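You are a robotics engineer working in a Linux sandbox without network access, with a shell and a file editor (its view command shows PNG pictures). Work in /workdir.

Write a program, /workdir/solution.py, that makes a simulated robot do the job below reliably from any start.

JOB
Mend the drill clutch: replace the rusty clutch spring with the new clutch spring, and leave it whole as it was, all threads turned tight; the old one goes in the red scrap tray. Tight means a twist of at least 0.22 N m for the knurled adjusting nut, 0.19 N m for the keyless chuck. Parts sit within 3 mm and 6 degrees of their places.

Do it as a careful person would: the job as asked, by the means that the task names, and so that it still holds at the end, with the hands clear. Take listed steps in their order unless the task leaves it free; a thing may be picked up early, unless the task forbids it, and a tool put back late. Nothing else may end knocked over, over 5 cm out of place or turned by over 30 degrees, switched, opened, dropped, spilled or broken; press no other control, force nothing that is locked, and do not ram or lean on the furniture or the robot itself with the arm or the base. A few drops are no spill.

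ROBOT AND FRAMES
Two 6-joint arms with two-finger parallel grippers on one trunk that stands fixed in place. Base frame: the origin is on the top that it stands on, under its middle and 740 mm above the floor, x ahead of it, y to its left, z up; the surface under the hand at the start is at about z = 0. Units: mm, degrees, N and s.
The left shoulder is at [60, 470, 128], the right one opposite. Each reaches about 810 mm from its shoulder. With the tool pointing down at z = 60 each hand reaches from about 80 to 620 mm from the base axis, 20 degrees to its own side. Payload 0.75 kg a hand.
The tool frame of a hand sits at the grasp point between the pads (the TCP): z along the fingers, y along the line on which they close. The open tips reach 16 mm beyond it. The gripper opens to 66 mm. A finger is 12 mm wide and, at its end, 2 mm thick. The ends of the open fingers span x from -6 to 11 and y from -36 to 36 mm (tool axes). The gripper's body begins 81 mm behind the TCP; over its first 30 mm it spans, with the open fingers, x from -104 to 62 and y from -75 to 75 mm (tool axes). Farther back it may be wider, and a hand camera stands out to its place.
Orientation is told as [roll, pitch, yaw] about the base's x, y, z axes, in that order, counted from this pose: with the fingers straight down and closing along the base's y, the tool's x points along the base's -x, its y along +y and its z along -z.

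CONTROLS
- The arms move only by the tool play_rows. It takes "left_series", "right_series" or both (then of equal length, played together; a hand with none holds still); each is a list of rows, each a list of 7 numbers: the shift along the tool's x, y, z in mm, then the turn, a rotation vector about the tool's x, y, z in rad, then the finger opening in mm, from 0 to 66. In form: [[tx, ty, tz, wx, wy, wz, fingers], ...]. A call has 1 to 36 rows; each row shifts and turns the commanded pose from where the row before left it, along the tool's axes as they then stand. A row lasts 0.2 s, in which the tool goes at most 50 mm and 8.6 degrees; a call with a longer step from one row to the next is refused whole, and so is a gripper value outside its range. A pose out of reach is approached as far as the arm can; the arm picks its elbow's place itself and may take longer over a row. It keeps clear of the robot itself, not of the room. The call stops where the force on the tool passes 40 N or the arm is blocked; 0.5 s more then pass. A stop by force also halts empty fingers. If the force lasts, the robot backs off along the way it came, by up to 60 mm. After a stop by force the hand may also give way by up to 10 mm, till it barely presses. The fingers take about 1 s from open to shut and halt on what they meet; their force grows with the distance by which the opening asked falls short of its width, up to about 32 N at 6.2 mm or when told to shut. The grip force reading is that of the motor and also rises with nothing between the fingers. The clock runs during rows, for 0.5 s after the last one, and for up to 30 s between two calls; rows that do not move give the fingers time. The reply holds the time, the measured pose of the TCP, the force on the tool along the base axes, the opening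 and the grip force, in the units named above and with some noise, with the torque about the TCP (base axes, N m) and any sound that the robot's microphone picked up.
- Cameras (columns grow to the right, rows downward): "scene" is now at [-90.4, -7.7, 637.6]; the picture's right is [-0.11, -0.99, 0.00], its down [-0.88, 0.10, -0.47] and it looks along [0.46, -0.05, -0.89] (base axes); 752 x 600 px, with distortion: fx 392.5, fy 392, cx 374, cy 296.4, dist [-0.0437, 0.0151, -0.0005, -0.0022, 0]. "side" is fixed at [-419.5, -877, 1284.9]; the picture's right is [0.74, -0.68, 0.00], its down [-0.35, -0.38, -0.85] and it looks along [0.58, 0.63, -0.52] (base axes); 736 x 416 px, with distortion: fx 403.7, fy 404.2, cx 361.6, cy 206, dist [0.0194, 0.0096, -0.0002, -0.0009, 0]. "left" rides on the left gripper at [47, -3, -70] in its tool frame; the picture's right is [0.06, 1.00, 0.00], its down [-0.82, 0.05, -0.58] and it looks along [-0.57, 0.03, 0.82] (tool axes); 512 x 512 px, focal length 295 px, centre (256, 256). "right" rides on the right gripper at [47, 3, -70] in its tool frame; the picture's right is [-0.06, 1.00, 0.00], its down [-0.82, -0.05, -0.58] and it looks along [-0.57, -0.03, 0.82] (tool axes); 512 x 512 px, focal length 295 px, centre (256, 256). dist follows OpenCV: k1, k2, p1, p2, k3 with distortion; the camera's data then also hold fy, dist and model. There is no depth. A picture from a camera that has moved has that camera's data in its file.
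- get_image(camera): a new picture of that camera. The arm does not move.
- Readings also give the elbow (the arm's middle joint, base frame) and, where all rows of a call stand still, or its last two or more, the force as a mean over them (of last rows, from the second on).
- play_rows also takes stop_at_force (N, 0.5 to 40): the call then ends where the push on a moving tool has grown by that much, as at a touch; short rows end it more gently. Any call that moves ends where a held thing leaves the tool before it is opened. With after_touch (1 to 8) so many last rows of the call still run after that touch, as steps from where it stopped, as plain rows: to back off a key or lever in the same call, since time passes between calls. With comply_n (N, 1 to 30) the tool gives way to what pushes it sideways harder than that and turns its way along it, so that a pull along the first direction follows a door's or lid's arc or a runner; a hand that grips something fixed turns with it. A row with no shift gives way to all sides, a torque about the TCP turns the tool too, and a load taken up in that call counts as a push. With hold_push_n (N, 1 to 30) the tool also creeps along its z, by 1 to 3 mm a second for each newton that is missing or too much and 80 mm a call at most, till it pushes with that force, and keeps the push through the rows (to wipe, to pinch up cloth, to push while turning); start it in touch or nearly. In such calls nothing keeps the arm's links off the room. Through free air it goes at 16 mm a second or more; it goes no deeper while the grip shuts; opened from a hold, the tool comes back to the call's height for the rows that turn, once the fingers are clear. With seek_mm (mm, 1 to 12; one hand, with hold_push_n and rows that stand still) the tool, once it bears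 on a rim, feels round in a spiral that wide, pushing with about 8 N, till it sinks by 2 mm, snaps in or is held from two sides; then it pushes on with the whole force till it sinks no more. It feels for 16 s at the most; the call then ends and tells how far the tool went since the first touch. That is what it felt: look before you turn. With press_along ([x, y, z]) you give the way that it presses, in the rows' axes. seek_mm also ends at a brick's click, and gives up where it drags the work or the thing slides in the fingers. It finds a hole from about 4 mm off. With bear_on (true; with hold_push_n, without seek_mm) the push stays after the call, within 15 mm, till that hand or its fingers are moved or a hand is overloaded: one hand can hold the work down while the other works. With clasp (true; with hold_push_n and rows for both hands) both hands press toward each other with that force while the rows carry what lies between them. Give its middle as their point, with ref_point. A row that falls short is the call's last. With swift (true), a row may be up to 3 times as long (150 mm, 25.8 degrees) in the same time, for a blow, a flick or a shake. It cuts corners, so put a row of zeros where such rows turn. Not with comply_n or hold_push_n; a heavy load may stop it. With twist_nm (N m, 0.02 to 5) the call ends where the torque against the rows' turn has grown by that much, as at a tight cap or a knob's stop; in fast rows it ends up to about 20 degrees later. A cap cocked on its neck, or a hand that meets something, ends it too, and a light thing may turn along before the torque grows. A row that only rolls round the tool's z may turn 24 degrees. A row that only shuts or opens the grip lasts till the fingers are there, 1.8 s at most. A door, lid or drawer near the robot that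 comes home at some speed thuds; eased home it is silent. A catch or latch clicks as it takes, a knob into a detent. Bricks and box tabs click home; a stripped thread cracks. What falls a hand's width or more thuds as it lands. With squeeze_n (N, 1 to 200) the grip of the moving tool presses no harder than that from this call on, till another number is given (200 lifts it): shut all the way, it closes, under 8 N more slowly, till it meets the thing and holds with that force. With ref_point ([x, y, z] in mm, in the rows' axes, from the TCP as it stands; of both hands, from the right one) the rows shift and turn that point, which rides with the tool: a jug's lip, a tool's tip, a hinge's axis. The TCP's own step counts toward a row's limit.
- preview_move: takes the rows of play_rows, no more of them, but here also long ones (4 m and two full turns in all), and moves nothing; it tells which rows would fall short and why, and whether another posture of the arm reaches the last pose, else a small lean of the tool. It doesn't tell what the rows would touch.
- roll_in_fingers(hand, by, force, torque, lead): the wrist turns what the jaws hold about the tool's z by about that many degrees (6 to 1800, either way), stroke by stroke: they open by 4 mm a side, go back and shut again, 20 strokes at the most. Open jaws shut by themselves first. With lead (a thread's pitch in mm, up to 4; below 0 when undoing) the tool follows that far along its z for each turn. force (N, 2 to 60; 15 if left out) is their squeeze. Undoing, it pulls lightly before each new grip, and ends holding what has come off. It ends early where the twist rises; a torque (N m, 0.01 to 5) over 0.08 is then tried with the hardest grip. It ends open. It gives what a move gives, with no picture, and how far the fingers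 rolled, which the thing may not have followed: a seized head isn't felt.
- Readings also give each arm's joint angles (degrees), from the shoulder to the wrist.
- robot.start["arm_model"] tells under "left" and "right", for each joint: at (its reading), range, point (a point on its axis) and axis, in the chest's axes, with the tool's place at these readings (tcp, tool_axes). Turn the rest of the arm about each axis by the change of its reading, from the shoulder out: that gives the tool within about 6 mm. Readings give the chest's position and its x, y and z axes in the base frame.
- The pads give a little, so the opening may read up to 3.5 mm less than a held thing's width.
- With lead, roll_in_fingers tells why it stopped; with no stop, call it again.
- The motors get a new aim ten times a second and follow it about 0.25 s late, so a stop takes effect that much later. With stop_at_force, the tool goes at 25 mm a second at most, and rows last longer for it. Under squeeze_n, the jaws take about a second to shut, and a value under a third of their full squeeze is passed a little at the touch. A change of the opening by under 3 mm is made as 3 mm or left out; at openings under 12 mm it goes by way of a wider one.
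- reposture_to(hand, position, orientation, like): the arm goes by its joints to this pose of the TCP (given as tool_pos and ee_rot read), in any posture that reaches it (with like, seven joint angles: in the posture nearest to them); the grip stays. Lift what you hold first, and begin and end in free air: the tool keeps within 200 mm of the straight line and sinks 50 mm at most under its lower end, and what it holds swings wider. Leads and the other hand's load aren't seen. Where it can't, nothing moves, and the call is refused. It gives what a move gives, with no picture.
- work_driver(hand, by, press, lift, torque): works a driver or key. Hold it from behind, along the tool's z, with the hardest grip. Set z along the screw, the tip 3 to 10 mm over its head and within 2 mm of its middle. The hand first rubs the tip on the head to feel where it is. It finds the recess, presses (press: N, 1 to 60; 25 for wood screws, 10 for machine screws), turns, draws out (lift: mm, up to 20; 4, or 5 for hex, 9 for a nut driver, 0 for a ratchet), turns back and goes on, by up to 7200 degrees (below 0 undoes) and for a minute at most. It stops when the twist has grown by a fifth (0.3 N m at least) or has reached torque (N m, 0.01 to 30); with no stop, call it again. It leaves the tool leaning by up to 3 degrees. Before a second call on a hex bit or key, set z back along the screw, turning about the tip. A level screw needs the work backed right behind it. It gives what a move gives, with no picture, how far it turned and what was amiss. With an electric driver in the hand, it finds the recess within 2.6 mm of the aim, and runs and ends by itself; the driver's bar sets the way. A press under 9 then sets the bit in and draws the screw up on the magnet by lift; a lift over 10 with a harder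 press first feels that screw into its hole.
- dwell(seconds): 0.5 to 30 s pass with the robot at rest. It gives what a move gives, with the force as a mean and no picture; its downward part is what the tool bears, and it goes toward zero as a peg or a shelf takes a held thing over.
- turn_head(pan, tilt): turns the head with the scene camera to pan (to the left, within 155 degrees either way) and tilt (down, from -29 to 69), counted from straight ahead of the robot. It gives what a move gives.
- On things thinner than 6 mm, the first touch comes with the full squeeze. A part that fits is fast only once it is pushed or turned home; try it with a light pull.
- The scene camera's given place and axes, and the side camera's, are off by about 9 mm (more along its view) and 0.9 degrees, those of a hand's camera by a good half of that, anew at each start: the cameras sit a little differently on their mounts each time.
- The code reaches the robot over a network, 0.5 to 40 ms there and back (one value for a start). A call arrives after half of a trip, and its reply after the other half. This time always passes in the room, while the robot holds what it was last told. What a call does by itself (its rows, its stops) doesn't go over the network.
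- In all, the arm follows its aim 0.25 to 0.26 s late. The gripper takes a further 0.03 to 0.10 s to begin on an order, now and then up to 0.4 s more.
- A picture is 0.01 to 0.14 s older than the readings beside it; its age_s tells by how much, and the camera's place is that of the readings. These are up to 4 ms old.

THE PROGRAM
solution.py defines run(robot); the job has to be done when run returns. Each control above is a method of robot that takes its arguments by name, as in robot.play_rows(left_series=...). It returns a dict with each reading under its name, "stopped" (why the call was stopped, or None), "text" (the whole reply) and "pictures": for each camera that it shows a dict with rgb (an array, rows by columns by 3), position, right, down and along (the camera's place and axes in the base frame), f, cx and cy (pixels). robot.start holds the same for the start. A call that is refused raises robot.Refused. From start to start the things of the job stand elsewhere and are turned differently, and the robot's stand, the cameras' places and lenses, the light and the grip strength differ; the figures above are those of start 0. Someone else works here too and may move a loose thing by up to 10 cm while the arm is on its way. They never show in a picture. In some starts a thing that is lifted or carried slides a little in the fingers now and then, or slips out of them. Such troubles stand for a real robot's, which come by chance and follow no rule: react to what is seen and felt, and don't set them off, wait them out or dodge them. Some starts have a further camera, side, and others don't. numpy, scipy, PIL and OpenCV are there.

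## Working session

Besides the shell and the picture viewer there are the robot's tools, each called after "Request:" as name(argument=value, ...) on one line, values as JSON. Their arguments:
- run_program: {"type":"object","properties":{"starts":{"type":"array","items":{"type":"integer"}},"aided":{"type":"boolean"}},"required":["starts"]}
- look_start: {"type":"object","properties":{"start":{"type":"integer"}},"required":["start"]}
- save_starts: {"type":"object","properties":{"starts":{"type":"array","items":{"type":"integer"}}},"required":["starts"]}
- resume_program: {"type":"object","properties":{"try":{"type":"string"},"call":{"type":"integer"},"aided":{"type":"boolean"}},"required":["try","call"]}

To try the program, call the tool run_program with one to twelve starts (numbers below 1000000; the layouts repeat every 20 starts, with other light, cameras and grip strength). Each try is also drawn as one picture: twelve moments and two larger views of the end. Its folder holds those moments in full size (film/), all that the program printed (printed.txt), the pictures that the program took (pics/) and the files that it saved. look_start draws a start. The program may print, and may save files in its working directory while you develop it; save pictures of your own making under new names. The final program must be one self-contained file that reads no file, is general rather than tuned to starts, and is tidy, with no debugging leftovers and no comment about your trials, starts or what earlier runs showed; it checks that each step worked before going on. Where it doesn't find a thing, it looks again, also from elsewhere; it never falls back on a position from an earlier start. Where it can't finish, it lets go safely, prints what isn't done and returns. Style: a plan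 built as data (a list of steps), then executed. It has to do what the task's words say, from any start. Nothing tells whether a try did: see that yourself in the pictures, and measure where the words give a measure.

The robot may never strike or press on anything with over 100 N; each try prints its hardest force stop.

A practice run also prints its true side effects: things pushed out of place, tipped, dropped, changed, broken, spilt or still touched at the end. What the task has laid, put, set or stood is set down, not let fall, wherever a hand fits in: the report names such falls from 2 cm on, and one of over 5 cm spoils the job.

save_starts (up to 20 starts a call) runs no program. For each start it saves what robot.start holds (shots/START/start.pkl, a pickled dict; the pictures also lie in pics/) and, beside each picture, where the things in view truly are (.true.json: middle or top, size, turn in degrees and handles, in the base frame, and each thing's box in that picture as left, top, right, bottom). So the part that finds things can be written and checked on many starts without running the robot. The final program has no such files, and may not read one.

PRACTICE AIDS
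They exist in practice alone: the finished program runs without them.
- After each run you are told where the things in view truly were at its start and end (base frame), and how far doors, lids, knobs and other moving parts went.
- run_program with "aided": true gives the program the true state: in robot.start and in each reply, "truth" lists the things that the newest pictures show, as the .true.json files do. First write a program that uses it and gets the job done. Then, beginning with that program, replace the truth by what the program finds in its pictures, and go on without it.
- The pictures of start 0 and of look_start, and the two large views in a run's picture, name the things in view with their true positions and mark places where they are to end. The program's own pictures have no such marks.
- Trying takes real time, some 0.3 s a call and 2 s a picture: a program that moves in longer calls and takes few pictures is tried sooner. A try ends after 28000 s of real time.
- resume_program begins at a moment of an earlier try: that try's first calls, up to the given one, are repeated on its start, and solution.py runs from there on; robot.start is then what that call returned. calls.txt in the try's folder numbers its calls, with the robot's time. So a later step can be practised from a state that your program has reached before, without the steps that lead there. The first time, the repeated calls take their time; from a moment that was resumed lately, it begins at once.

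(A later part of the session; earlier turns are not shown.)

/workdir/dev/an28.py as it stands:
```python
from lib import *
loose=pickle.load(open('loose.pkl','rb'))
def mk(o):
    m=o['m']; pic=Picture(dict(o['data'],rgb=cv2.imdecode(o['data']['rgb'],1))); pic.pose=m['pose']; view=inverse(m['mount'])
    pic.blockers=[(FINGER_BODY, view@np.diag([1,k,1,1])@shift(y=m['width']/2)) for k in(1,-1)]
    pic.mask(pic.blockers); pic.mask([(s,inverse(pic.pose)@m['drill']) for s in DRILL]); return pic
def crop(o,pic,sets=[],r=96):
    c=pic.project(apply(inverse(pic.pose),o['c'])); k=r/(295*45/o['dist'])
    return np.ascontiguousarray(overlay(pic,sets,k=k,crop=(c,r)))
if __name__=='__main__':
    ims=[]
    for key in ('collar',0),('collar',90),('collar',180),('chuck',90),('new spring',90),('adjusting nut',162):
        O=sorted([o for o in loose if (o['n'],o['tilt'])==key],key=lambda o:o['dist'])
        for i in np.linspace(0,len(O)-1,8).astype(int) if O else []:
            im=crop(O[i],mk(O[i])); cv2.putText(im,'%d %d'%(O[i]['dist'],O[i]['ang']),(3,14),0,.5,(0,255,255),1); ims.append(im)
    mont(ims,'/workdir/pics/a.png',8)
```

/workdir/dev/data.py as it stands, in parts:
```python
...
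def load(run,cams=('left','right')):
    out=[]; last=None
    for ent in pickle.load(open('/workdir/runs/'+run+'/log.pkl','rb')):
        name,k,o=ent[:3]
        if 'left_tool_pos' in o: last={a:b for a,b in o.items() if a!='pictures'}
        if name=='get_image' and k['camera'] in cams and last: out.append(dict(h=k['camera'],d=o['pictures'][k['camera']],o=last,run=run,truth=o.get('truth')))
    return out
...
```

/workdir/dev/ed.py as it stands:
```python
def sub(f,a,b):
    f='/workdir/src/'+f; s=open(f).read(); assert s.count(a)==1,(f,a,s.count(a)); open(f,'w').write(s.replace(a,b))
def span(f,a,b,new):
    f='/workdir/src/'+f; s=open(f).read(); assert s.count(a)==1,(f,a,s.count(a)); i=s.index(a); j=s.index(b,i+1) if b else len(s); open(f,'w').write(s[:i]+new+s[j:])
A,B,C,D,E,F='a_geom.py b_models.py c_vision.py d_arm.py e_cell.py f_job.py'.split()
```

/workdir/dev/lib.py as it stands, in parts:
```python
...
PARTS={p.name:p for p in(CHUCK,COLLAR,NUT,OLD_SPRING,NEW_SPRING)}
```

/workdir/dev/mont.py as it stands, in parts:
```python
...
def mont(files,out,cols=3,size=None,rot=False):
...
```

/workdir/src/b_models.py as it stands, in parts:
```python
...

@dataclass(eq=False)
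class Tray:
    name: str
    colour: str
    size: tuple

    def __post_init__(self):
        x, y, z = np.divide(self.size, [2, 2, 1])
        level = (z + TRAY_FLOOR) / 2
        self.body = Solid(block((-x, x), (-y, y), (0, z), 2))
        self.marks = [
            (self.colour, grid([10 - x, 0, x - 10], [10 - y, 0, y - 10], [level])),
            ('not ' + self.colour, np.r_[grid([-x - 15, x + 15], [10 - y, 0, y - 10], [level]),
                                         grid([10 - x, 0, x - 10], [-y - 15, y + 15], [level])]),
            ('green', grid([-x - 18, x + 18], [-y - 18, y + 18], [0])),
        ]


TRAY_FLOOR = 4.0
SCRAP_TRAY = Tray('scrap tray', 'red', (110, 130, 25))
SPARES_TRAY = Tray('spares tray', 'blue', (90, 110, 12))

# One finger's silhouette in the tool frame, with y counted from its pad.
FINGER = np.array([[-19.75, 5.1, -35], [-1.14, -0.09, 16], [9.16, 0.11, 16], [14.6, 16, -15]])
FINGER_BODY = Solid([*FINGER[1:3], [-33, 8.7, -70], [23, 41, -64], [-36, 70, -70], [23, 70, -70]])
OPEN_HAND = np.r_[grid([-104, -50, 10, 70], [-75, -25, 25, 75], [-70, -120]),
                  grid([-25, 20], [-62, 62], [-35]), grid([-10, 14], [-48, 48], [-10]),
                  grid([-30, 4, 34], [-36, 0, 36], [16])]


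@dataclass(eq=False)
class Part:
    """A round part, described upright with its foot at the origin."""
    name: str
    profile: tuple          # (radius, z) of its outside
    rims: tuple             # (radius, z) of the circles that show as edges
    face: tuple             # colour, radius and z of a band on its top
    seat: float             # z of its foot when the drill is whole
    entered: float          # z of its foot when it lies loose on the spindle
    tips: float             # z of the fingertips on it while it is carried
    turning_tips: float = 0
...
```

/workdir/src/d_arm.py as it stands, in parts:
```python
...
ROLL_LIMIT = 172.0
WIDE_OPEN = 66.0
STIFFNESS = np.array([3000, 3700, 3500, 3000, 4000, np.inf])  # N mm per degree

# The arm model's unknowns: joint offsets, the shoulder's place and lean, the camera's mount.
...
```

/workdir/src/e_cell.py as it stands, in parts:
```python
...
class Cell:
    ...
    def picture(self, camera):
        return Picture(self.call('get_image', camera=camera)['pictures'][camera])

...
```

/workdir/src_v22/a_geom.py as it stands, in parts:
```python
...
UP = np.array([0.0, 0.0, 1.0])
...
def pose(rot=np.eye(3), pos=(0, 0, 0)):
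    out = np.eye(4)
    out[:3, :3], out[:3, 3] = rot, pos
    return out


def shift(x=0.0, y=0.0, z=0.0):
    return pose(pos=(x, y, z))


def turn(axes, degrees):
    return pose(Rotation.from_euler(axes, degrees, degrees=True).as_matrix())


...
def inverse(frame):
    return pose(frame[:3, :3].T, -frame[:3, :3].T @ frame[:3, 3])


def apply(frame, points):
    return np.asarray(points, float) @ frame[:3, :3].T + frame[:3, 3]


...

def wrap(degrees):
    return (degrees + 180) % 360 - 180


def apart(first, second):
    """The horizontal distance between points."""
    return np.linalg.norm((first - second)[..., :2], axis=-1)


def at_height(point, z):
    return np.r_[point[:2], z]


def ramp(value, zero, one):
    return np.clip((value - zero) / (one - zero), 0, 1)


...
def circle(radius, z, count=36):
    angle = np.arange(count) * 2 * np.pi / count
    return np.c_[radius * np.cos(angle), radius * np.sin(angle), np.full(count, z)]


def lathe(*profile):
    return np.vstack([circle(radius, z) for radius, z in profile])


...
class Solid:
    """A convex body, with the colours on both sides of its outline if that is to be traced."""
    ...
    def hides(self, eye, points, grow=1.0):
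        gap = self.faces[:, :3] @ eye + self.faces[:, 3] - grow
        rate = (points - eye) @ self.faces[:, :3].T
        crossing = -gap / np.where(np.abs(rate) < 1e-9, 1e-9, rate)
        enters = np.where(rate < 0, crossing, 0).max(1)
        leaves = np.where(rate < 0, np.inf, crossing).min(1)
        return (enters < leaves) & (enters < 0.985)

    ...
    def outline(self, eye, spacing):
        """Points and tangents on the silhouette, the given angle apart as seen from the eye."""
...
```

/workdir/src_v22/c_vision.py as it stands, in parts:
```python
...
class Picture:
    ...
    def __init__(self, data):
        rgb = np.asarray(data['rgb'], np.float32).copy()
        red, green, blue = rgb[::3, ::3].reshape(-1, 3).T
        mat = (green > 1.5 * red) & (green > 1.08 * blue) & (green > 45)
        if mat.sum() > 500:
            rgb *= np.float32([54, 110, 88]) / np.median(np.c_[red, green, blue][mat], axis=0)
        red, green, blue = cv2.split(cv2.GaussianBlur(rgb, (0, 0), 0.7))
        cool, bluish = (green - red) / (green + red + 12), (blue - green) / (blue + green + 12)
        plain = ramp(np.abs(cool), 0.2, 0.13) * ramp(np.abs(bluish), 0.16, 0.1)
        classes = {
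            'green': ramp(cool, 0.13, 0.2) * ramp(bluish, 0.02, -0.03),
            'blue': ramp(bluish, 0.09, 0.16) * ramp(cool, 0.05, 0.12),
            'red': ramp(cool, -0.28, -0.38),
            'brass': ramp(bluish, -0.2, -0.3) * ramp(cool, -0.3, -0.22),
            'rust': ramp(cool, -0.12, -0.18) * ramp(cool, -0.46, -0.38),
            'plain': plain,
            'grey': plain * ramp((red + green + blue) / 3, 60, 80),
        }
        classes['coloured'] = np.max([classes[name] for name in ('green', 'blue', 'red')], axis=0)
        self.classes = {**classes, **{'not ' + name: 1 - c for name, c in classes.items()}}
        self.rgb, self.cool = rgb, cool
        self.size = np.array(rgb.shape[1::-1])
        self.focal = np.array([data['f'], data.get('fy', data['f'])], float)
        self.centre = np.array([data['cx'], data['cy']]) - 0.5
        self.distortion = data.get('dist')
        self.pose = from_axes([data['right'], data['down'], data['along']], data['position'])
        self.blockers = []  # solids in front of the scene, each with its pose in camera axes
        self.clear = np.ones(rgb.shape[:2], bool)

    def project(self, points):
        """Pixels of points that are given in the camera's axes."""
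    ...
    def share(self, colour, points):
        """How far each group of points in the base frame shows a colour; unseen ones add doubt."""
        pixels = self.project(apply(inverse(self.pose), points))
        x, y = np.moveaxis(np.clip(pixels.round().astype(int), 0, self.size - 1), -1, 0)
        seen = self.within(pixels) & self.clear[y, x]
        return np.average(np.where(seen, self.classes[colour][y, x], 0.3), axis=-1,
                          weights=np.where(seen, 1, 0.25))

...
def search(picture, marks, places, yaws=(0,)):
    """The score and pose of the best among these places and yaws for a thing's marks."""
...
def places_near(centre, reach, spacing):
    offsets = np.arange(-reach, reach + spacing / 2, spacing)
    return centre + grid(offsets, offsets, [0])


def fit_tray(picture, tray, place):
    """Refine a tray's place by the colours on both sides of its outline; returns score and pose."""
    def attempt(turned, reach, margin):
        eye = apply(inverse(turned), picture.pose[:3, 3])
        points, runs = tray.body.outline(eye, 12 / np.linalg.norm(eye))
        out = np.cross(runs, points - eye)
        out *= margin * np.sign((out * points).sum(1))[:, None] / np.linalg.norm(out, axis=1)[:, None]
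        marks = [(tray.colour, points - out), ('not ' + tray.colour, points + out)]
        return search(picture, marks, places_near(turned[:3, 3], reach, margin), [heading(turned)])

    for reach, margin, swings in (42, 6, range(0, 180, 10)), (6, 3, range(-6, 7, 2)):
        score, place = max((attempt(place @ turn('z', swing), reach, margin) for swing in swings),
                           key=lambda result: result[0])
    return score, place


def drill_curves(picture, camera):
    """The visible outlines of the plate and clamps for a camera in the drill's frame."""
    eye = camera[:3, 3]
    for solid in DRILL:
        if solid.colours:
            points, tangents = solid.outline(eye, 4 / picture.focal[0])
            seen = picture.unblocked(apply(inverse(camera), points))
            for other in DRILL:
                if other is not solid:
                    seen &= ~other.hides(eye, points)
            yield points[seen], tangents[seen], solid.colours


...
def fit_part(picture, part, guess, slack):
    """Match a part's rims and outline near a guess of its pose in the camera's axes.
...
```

View /workdir/pics/a.png

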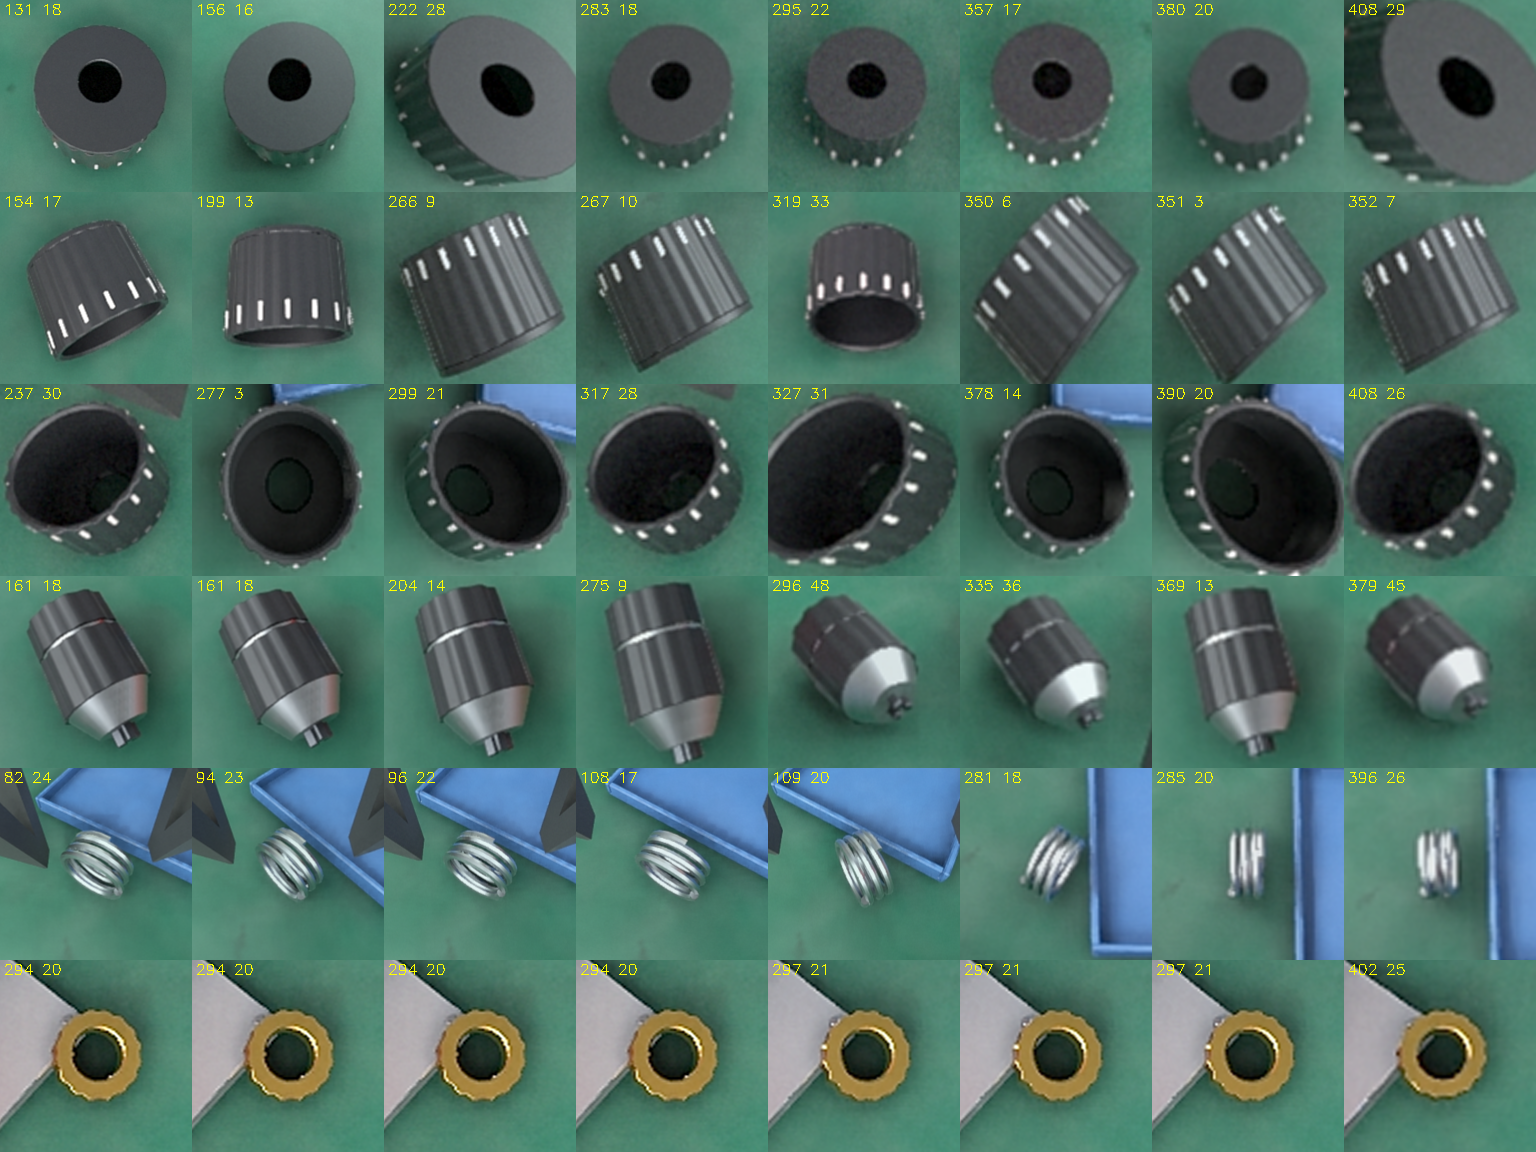

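```bash
cd /workdir/dev; python3 - <<'E'
from ed import *
span(B,"@dataclass(eq=False)\nclass Part:",None,'''@dataclass(eq=False)
class Part:
    """A round part, described upright with its foot at the origin."""
    name: str
    colour: str
    profile: tuple          # (radius, z) of its outside
    rims: tuple             # (radius, z) of the circles that show as edges
    face: tuple             # radius and z of a band on its top
    seat: float             # z of its foot when the drill is whole
    entered: float          # z of its foot when it lies loose on the spindle
    tips: float             # z of the fingertips on it while it is carried
    turning_tips: float = 0
    squeeze: float = 40
    vagueness: float = 3    # how far off its height may look in a picture
    pitch: float = 0
    tight: float = 0
    telltales: tuple = ()   # colour, radius, z and weight of the bands that tell its ends apart

    def __post_init__(self):
        self.body = Solid(lathe(*self.profile))
        self.solids = [self.body]
        self.radius, self.height = np.max(self.profile, axis=0)
        self.middle = self.height / 2 * UP
        self.opening = min(WIDE_OPEN, 2 * self.radius + 20)
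        self.marks = [(self.colour, circle(*self.face, 16)),
                      ('coloured', circle(self.radius + 4 + self.height / 6, self.height / 2, 16))]

    def resting(self, fall, direction=0.0):
        """Its pose on a floor with its middle over the origin, tipped over toward a direction."""
        tipped = turn('yz', [fall, direction]) @ shift(*-self.middle)
        return shift(z=-apply(tipped, self.body.vertices)[:, 2].min()) @ tipped


CHUCK = Part('chuck', 'plain', ((20, 0), (20.8, 17), (20.8, 44), (11, 58), (5, 63)),
             ((20, 0), (19, 45.5), (11, 58)), (9, 58),
             seat=174, entered=179, tips=14, turning_tips=14, pitch=1.27, tight=0.19,
             telltales=(('light', 16, 51.5, 0.2),))
COLLAR = Part('collar', 'plain', ((26.5, 0), (26.5, 35), (26, 39)),
              ((26.3, 0), (26, 39), (9, 39)), (17, 39), seat=134, entered=135, tips=6,
              telltales=(('light', 27, 6.5, 0.8), ('black', 17, 0, 0.2), ('black', 17, 39, -0.2)))
NUT = Part('adjusting nut', 'brass', ((19.8, 0), (19.8, 12)),
           ((19.6, 0), (19.6, 12), (11.5, 12)), (15.5, 12),
           seat=156, entered=168, tips=2, turning_tips=-3, pitch=2, tight=0.22)
OLD_SPRING, NEW_SPRING = (
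    Part(name, colour, ((16, 0), (16, 15)), ((15.5, 1), (15.8, 14), (12.8, 14)), (14.3, 14),
         seat=140, entered=140, tips=3, squeeze=15, vagueness=6)
    for name, colour in (('rusty spring', 'rust'), ('new spring', 'grey')))
''')
sub(D,"WIDE_OPEN = 66.0\n","")
sub(B,"# One finger's silhouette","WIDE_OPEN = 66.0\n\n# One finger's silhouette")
sub(C,"""            'grey': plain * ramp((red + green + blue) / 3, 60, 80),
""","""            'grey': plain * ramp(brightness, 60, 80),
            'light': ramp(brightness, 80, 130),
            'black': ramp(brightness, 32, 22),
""")
sub(C,"        plain = ramp(","        brightness = (red + green + blue) / 3\n        plain = ramp(")
span(C,"def fit_tray(","def drill_curves(",'''def fit_outline(picture, body, colour, place, reach, margin):
    """Slide a body till its outline best parts its colour from the rest; returns score and pose."""
    eye = apply(inverse(place), picture.pose[:3, 3])
    spacing = np.ptp(body.vertices[:, 0]) / 10 / np.linalg.norm(eye)
    points, runs = body.outline(eye, spacing)
    out = np.cross(runs, points - eye)
    side = np.sign((out * (points - body.vertices.mean(0))).sum(1))
    out *= (margin * side / np.linalg.norm(out, axis=1))[:, None]
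    rot = place[:3, :3]
    marks = [(colour, (points - out) @ rot.T), ('not ' + colour, (points + out) @ rot.T)]
    score, found = search(picture, marks, places_near(place[:3, 3], reach, margin))
    return score, pose(rot, found[:3, 3])


def fit_tray(picture, tray, place):
    """Refine a tray's place and heading; returns score and pose."""
    for reach, margin, swings in (42, 6, range(0, 180, 10)), (6, 3, range(-6, 7, 2)):
        score, place = max((fit_outline(picture, tray.body, tray.colour, place @ turn('z', swing),
                                        reach, margin) for swing in swings), key=first)
    return score, place


''')
sub(A,"def wrap(degrees):","def first(pair):\n    return pair[0]\n\n\ndef wrap(degrees):")
E
cat > an29.py <<'E'
from an28 import *
def telltale(pic,part,place):
    eye=apply(inverse(place),pic.pose[:3,3]); s=0
    for colour,r,z,w in part.telltales:
        P=circle(r,z,90); seen=~part.body.hides(eye,P,-.7)
        if seen.any(): s+=w*seen.mean()*pic.share(colour,apply(place,P[seen]))
    return s
def est(pic,part,near,col):
    ways=[(0,0)]+[(90,d) for d in range(0,360 if part.telltales else 180,15)]+([(180,0)] if part.telltales else [(22,d) for d in range(0,360,45)])
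    res=[]
    for f,d in ways:
        s,T=fit_outline(pic,part.body,col,shift(*near)@part.resting(f,d),24,3)
        s,T=fit_outline(pic,part.body,col,T,3,1.5)
        res.append([s,telltale(pic,part,T),0,f,d,T])
    res.sort(key=lambda r:-r[0]-r[1])
    keep=[]
    for f in sorted({r[3] for r in res}): keep+=[r for r in res if r[3]==f][:2]
    for r in keep: r[2]=fit_part(pic,part,inverse(pic.pose)@r[5],(2,2,2,0))[0]
    return keep
if __name__=='__main__':
  out=[]
  for i,o in enumerate(loose):
    if i%2!=int(sys.argv[1]) or (o['tilt']==0 and i%6>1): continue
    part=PARTS[o['n']]; pic=mk(o); t=time.process_time()
    dark=np.maximum(pic.classes['plain'],ramp(pic.rgb.mean(2),55,40)).astype(np.float32); pic.classes['dark']=dark; pic.classes['not dark']=1-dark
    col={'chuck':'dark','collar':'dark','new spring':'not coloured'}.get(part.name,part.colour); pic.classes['not not coloured']=pic.classes['coloured']
    z=4 if (o['c'][2]==12 and 'spring' in o['n']) else 0
    out.append((i,est(pic,part,at_height(o['c'],z)+[5,-7,0],col),time.process_time()-t))
  pickle.dump(out,open('est%s.pkl'%sys.argv[1],'wb'))
E
(python3 an29.py 0 & python3 an29.py 1; wait); cat > an30.py <<'E'
from an28 import *
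E=sorted(pickle.load(open('est0.pkl','rb'))+pickle.load(open('est1.pkl','rb')),key=lambda e:(loose[e[0]]['n'],loose[e[0]]['tilt'],loose[e[0]]['dist']))
print('time',np.mean([e[2] for e in E]))
for i,keep,_ in E:
    o=loose[i]; part=PARTS[o['n']]
    if sys.argv[1] not in o['n']: continue
    s=''
    for f in sorted({r[3] for r in keep}):
        r=max([r for r in keep if r[3]==f],key=lambda r:r[0]+r[1]+.5*r[2]); s+=' | %3d %.2f %5.2f %.2f e%2.0f'%(f,r[0],r[1],r[2],apart(apply(r[5],part.middle),o['c']))
    print(o['n'][:5],'%3d d%3d a%2d'%(o['tilt'],o['dist'],o['ang']),s)
E
python3 an30.py c | awk 'NR%2==1'
```

```text
time 0.4238881057516778
chuck   0 d161 a18  |   0 0.88  0.03 0.64 e 1 |  90 0.66  0.03 0.31 e 4 | 180 0.72  0.00 0.38 e 9
chuck   0 d196 a12  |   0 0.80  0.07 0.54 e 1 |  90 0.65  0.05 0.25 e 9 | 180 0.69  0.00 0.36 e 6
chuck   0 d218 a47  |   0 0.92  0.10 0.64 e 2 |  90 0.74  0.01 0.34 e11 | 180 0.78  0.00 0.38 e16
chuck   0 d262 a19  |   0 0.89  0.05 0.61 e 1 |  90 0.66  0.04 0.19 e 7 | 180 0.72  0.00 0.39 e 6
chuck   0 d275 a22  |   0 0.87  0.05 0.69 e 1 |  90 0.67  0.05 0.30 e 4 | 180 0.77  0.00 0.58 e 6
chuck   0 d289 a31  |   0 0.89  0.06 0.64 e 1 |  90 0.74  0.00 0.28 e13 | 180 0.75  0.00 0.51 e10
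chuck   0 d362 a42  |   0 0.95  0.11 0.64 e 2 |  90 0.87  0.01 0.48 e13 | 180 0.79  0.00 0.61 e13
chuck   0 d372 a22  |   0 0.82  0.08 0.70 e 2 |  90 0.71  0.05 0.30 e 1 | 180 0.72  0.00 0.57 e 9
chuck   0 d377 a22  |   0 0.84  0.06 0.62 e 1 |  90 0.71  0.05 0.28 e 2 | 180 0.74  0.00 0.56 e 9
chuck   0 d419 a32  |   0 0.92  0.09 0.59 e 3 |  90 0.77  0.00 0.32 e11 | 180 0.77  0.00 0.59 e14
chuck  90 d204 a14  |   0 0.72  0.01 0.26 e11 |  90 0.74  0.03 0.34 e 3 | 180 0.70  0.00 0.28 e 3
chuck  90 d296 a48  |   0 0.69  0.00 0.34 e11 |  90 0.71  0.05 0.45 e 1 | 180 0.66  0.00 0.30 e20
chuck  90 d369 a13  |   0 0.72  0.01 0.27 e 9 |  90 0.75  0.03 0.37 e 3 | 180 0.70  0.00 0.27 e 5
colla   0 d131 a18  |   0 0.92  0.04 0.60 e 1 |  90 0.78  0.00 0.21 e 3 | 180 0.93  0.00 0.47 e 1
colla   0 d196 a10  |   0 0.99  0.01 0.65 e 3 |  90 0.73  0.00 0.21 e 3 | 180 0.96  0.03 0.51 e 3
colla   0 d222 a28  |   0 0.85  0.02 0.67 e 2 |  90 0.76  0.12 0.24 e 5 | 180 0.86  0.04 0.54 e 2
colla   0 d271 a 6  |   0 0.87  0.00 0.66 e 2 |  90 0.70  0.02 0.08 e 5 | 180 0.87  0.00 0.53 e 2
colla   0 d291 a22  |   0 0.85  0.05 0.66 e 1 |  90 0.75  0.01 0.26 e 3 | 180 0.84  0.01 0.47 e 1
colla   0 d297 a29  |   0 0.86  0.08 0.63 e 3 |  90 0.79  0.04 0.29 e 8 | 180 0.88  0.00 0.48 e 3
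colla   0 d322 a31  |   0 0.85  0.04 0.66 e 1 |  90 0.79  0.14 0.35 e 5 | 180 0.85  0.00 0.53 e 2
colla   0 d396 a26  |   0 0.96  0.06 0.62 e 3 |  90 0.79  0.00 0.29 e 5 | 180 0.97  0.00 0.49 e 3
colla   0 d408 a29  |   0 0.88  0.04 0.67 e 2 |  90 0.80  0.11 0.31 e 5 | 180 0.87  0.01 0.54 e 2
colla  90 d199 a13  |   0 0.73  0.00 0.23 e 1 |  90 0.98  0.22 0.50 e 0 | 180 0.72  0.02 0.30 e 4
colla  90 d267 a10  |   0 0.67  0.01 0.23 e 4 |  90 0.76  0.11 0.37 e 1 | 180 0.67  0.04 0.29 e 4
colla  90 d319 a33  |   0 0.83  0.04 0.31 e 5 |  90 0.96  0.33 0.63 e 1 | 180 0.85  0.02 0.44 e 4
colla  90 d351 a 3  |   0 0.64  0.02 0.24 e 4 |  90 0.77  0.15 0.33 e 1 | 180 0.65  0.05 0.27 e 6
colla  90 d352 a 7  |   0 0.64  0.01 0.26 e 4 |  90 0.77  0.13 0.34 e 1 | 180 0.66  0.05 0.28 e 4
colla 180 d247 a33  |   0 0.87 -0.18 0.37 e 1 |  90 0.75  0.04 0.29 e 5 | 180 0.87  0.28 0.54 e 1
colla 180 d286 a15  |   0 0.83 -0.19 0.37 e 1 |  90 0.64  0.19 0.31 e 3 | 180 0.82  0.24 0.49 e 1
colla 180 d310 a26  |   0 0.81 -0.17 0.42 e 3 |  90 0.69  0.13 0.36 e 4 | 180 0.82  0.27 0.57 e 2
colla 180 d325 a30  |   0 0.92 -0.19 0.39 e 2 |  90 0.78  0.06 0.35 e 3 | 180 0.93  0.32 0.55 e 2
colla 180 d369 a 9  |   0 0.81 -0.15 0.46 e 1 |  90 0.64  0.16 0.28 e 3 | 180 0.80  0.22 0.52 e 1
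colla 180 d379 a16  |   0 0.82 -0.19 0.39 e 1 |  90 0.65  0.13 0.34 e 4 | 180 0.83  0.27 0.56 e 1
colla 180 d400 a24  |   0 0.92 -0.17 0.40 e 3 |  90 0.75  0.06 0.40 e 0 | 180 0.94  0.33 0.56 e 3
colla 180 d408 a26  |   0 0.92 -0.20 0.40 e 2 |  90 0.78  0.06 0.35 e 4 | 180 0.95  0.29 0.57 e 1
```

```bash
cd /workdir/dev; python3 an30.py n | awk 'NR%2==1' | cut -c1-110; cat > an31.py <<'E'
from an28 import *
E=dict((e[0],e[1]) for e in pickle.load(open('est0.pkl','rb'))+pickle.load(open('est1.pkl','rb')))
ims=[]
for key,k in (('chuck',90),2),(('chuck',90),5),(('collar',90),3),(('collar',90),7),(('new spring',90),2),(('new spring',90),10):
    I=sorted([i for i in E if (loose[i]['n'],loose[i]['tilt'])==key],key=lambda i:loose[i]['dist']); i=I[min(k,len(I)-1)]; o=loose[i]; part=PARTS[o['n']]; pic=mk(o)
    r=max([r for r in E[i] if r[3]==90],key=lambda r:r[0]+r[1]+.5*r[2]); T=r[5]
    P=part.body.outline(apply(inverse(T),pic.pose[:3,3]),.01)[0]; S=[(pic.project(apply(inverse(pic.pose)@T,P)),(255,0,255))]
    ims.append(crop(o,pic,S,128)); b=pic.rgb.mean(2)
    pic.rgb=255*np.dstack([pic.classes['plain'],pic.classes['coloured'],ramp(b,55,40)]); ims.append(crop(o,pic,S,128))
mont(ims,'/workdir/pics/a.png',4)
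E
python3 an31.py
```

```text
time 0.4238881057516778
adjus   0 d165 a10  |   0 1.00  0.00 0.75 e 4 |  22 0.92  0.00 0.55 e 4 |  90 0.66  0.00 0.18 e 7
adjus   0 d177 a16  |   0 1.00  0.00 0.72 e 2 |  22 0.95  0.00 0.71 e 3 |  90 0.66  0.00 0.20 e 1
adjus   0 d180 a14  |   0 0.97  0.00 0.72 e 1 |  22 0.91  0.00 0.52 e 1 |  90 0.67  0.00 0.17 e 3
adjus   0 d293 a10  |   0 0.98  0.00 0.78 e 2 |  22 0.98  0.00 0.78 e 3 |  90 0.67  0.00 0.24 e 6
adjus   0 d300 a13  |   0 0.97  0.00 0.76 e 1 |  22 0.96  0.00 0.77 e 1 |  90 0.66  0.00 0.31 e 5
adjus   0 d333 a29  |   0 0.97  0.00 0.72 e 2 |  22 0.93  0.00 0.62 e 4 |  90 0.85  0.00 0.46 e 6
adjus 162 d294 a20  |   0 0.91  0.00 0.75 e 2 |  22 0.90  0.00 0.69 e 1 |  90 0.69  0.00 0.33 e 4
adjus 162 d402 a25  |   0 0.89  0.00 0.75 e 2 |  22 0.89  0.00 0.79 e 2 |  90 0.73  0.00 0.41 e 9
new s   0 d 93 a28  |   0 0.92  0.00 0.61 e 1 |  22 0.81  0.00 0.42 e 1 |  90 0.78  0.00 0.33 e 7
new s   0 d103 a23  |   0 0.91  0.00 0.65 e 1 |  22 0.80  0.00 0.48 e 1 |  90 0.81  0.00 0.33 e 5
new s   0 d110 a28  |   0 0.96  0.00 0.64 e 4 |  22 0.88  0.00 0.54 e 1 |  90 0.81  0.00 0.41 e 4
new s   0 d132 a19  |   0 0.86  0.00 0.71 e 1 |  22 0.80  0.00 0.63 e 1 |  90 0.76  0.00 0.39 e 3
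new s   0 d290 a59  |   0 0.95  0.00 0.66 e 2 |  22 0.81  0.00 0.42 e 8 |  90 0.76  0.00 0.54 e 6
new s   0 d306 a21  |   0 0.96  0.00 0.73 e 1 |  22 0.99  0.00 0.71 e 1 |  90 0.84  0.00 0.44 e 1
new s   0 d316 a25  |   0 0.97  0.00 0.75 e 1 |  22 1.00  0.00 0.71 e 3 |  90 0.83  0.00 0.58 e 2
new s   0 d370 a 8  |   0 0.99  0.00 0.82 e 2 |  22 0.90  0.00 0.81 e 2 |  90 0.72  0.00 0.22 e 1
new s   0 d393 a32  |   0 0.92  0.00 0.72 e 1 |  22 0.95  0.00 0.63 e 3 |  90 0.93  0.00 0.61 e 6
new s   0 d396 a18  |   0 0.99  0.00 0.79 e 2 |  22 0.98  0.00 0.76 e 2 |  90 0.78  0.00 0.46 e 4
new s   0 d410 a24  |   0 0.94  0.00 0.77 e 1 |  22 0.99  0.00 0.71 e 1 |  90 0.85  0.00 0.57 e 2
new s  90 d 82 a24  |   0 0.74  0.00 0.37 e 7 |  22 0.76  0.00 0.27 e 5 |  90 0.83  0.00 0.41 e 1
new s  90 d 96 a20  |   0 0.70  0.00 0.30 e 7 |  22 0.71  0.00 0.28 e 7 |  90 0.79  0.00 0.39 e 1
new s  90 d106 a17  |   0 0.73  0.00 0.32 e 7 |  22 0.72  0.00 0.29 e 7 |  90 0.83  0.00 0.40 e 1
new s  90 d109 a20  |   0 0.69  0.00 0.20 e 5 |  22 0.68  0.00 0.24 e 4 |  90 0.81  0.00 0.35 e 2
new s  90 d281 a18  |   0 0.68  0.00 0.38 e 5 |  22 0.71  0.00 0.44 e 4 |  90 0.87  0.00 0.55 e 1
new s  90 d285 a20  |   0 0.69  0.00 0.23 e 9 |  22 0.73  0.00 0.33 e 7 |  90 0.83  0.00 0.48 e 1
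new s  90 d396 a26  |   0 0.66  0.00 0.30 e 9 |  22 0.69  0.00 0.30 e 7 |  90 0.78  0.00 0.56 e 1
new s 180 d177 a19  |   0 0.99  0.00 0.73 e 8 |  22 0.98  0.00 0.67 e 8 |  90 0.77  0.00 0.40 e 8
new s 180 d221 a16  |   0 0.97  0.00 0.77 e10 |  22 0.95  0.00 0.73 e10 |  90 0.76  0.00 0.40 e 8
new s 180 d402 a27  |   0 1.00  0.00 0.77 e 2 |  22 0.96  0.00 0.73 e 3 |  90 0.83  0.00 0.64 e 3
rusty   0 d182 a19  |   0 0.93  0.00 0.72 e 2 |  22 0.87  0.00 0.66 e 4 |  90 0.72  0.00 0.37 e 6
rusty   0 d293 a 9  |   0 0.84  0.00 0.77 e 2 |  22 0.79  0.00 0.72 e 2 |  90 0.68  0.00 0.30 e 3
rusty   0 d301 a22  |   0 0.83  0.00 0.69 e 5 |  22 0.92  0.00 0.67 e 3 |  90 0.76  0.00 0.49 e 4
rusty   0 d315 a23  |   0 0.76  0.00 0.69 e 1 |  22 0.79  0.00 0.65 e 6 |  90 0.76  0.00 0.42 e 6
rusty   0 d358 a 6  |   0 0.84  0.00 0.76 e 1 |  22 0.74  0.00 0.72 e 4 |  90 0.64  0.00 0.25 e 6
rusty   0 d386 a12  |   0 0.71  0.00 0.75 e 4 |  22 0.72  0.00 0.73 e 5 |  90 0.65  0.00 0.40 e 6
rusty 180 d172 a16  |   0 0.89  0.00 0.70 e 4 |  22 0.89  0.00 0.65 e 4 |  90 0.70  0.00 0.37 e 2
rusty 180 d285 a11  |   0 0.84  0.00 0.70 e 1 |  22 0.78  0.00 0.70 e 3 |  90 0.68  0.00 0.31 e 1
rusty 180 d309 a22  |   0 0.82  0.00 0.70 e 4 |  22 0.88  0.00 0.65 e 4 |  90 0.79  0.00 0.48 e 4
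rusty 180 d386 a18  |   0 0.73  0.00 0.68 e 1 |  22 0.76  0.00 0.66 e 3 |  90 0.69  0.00 0.40 e 4
```

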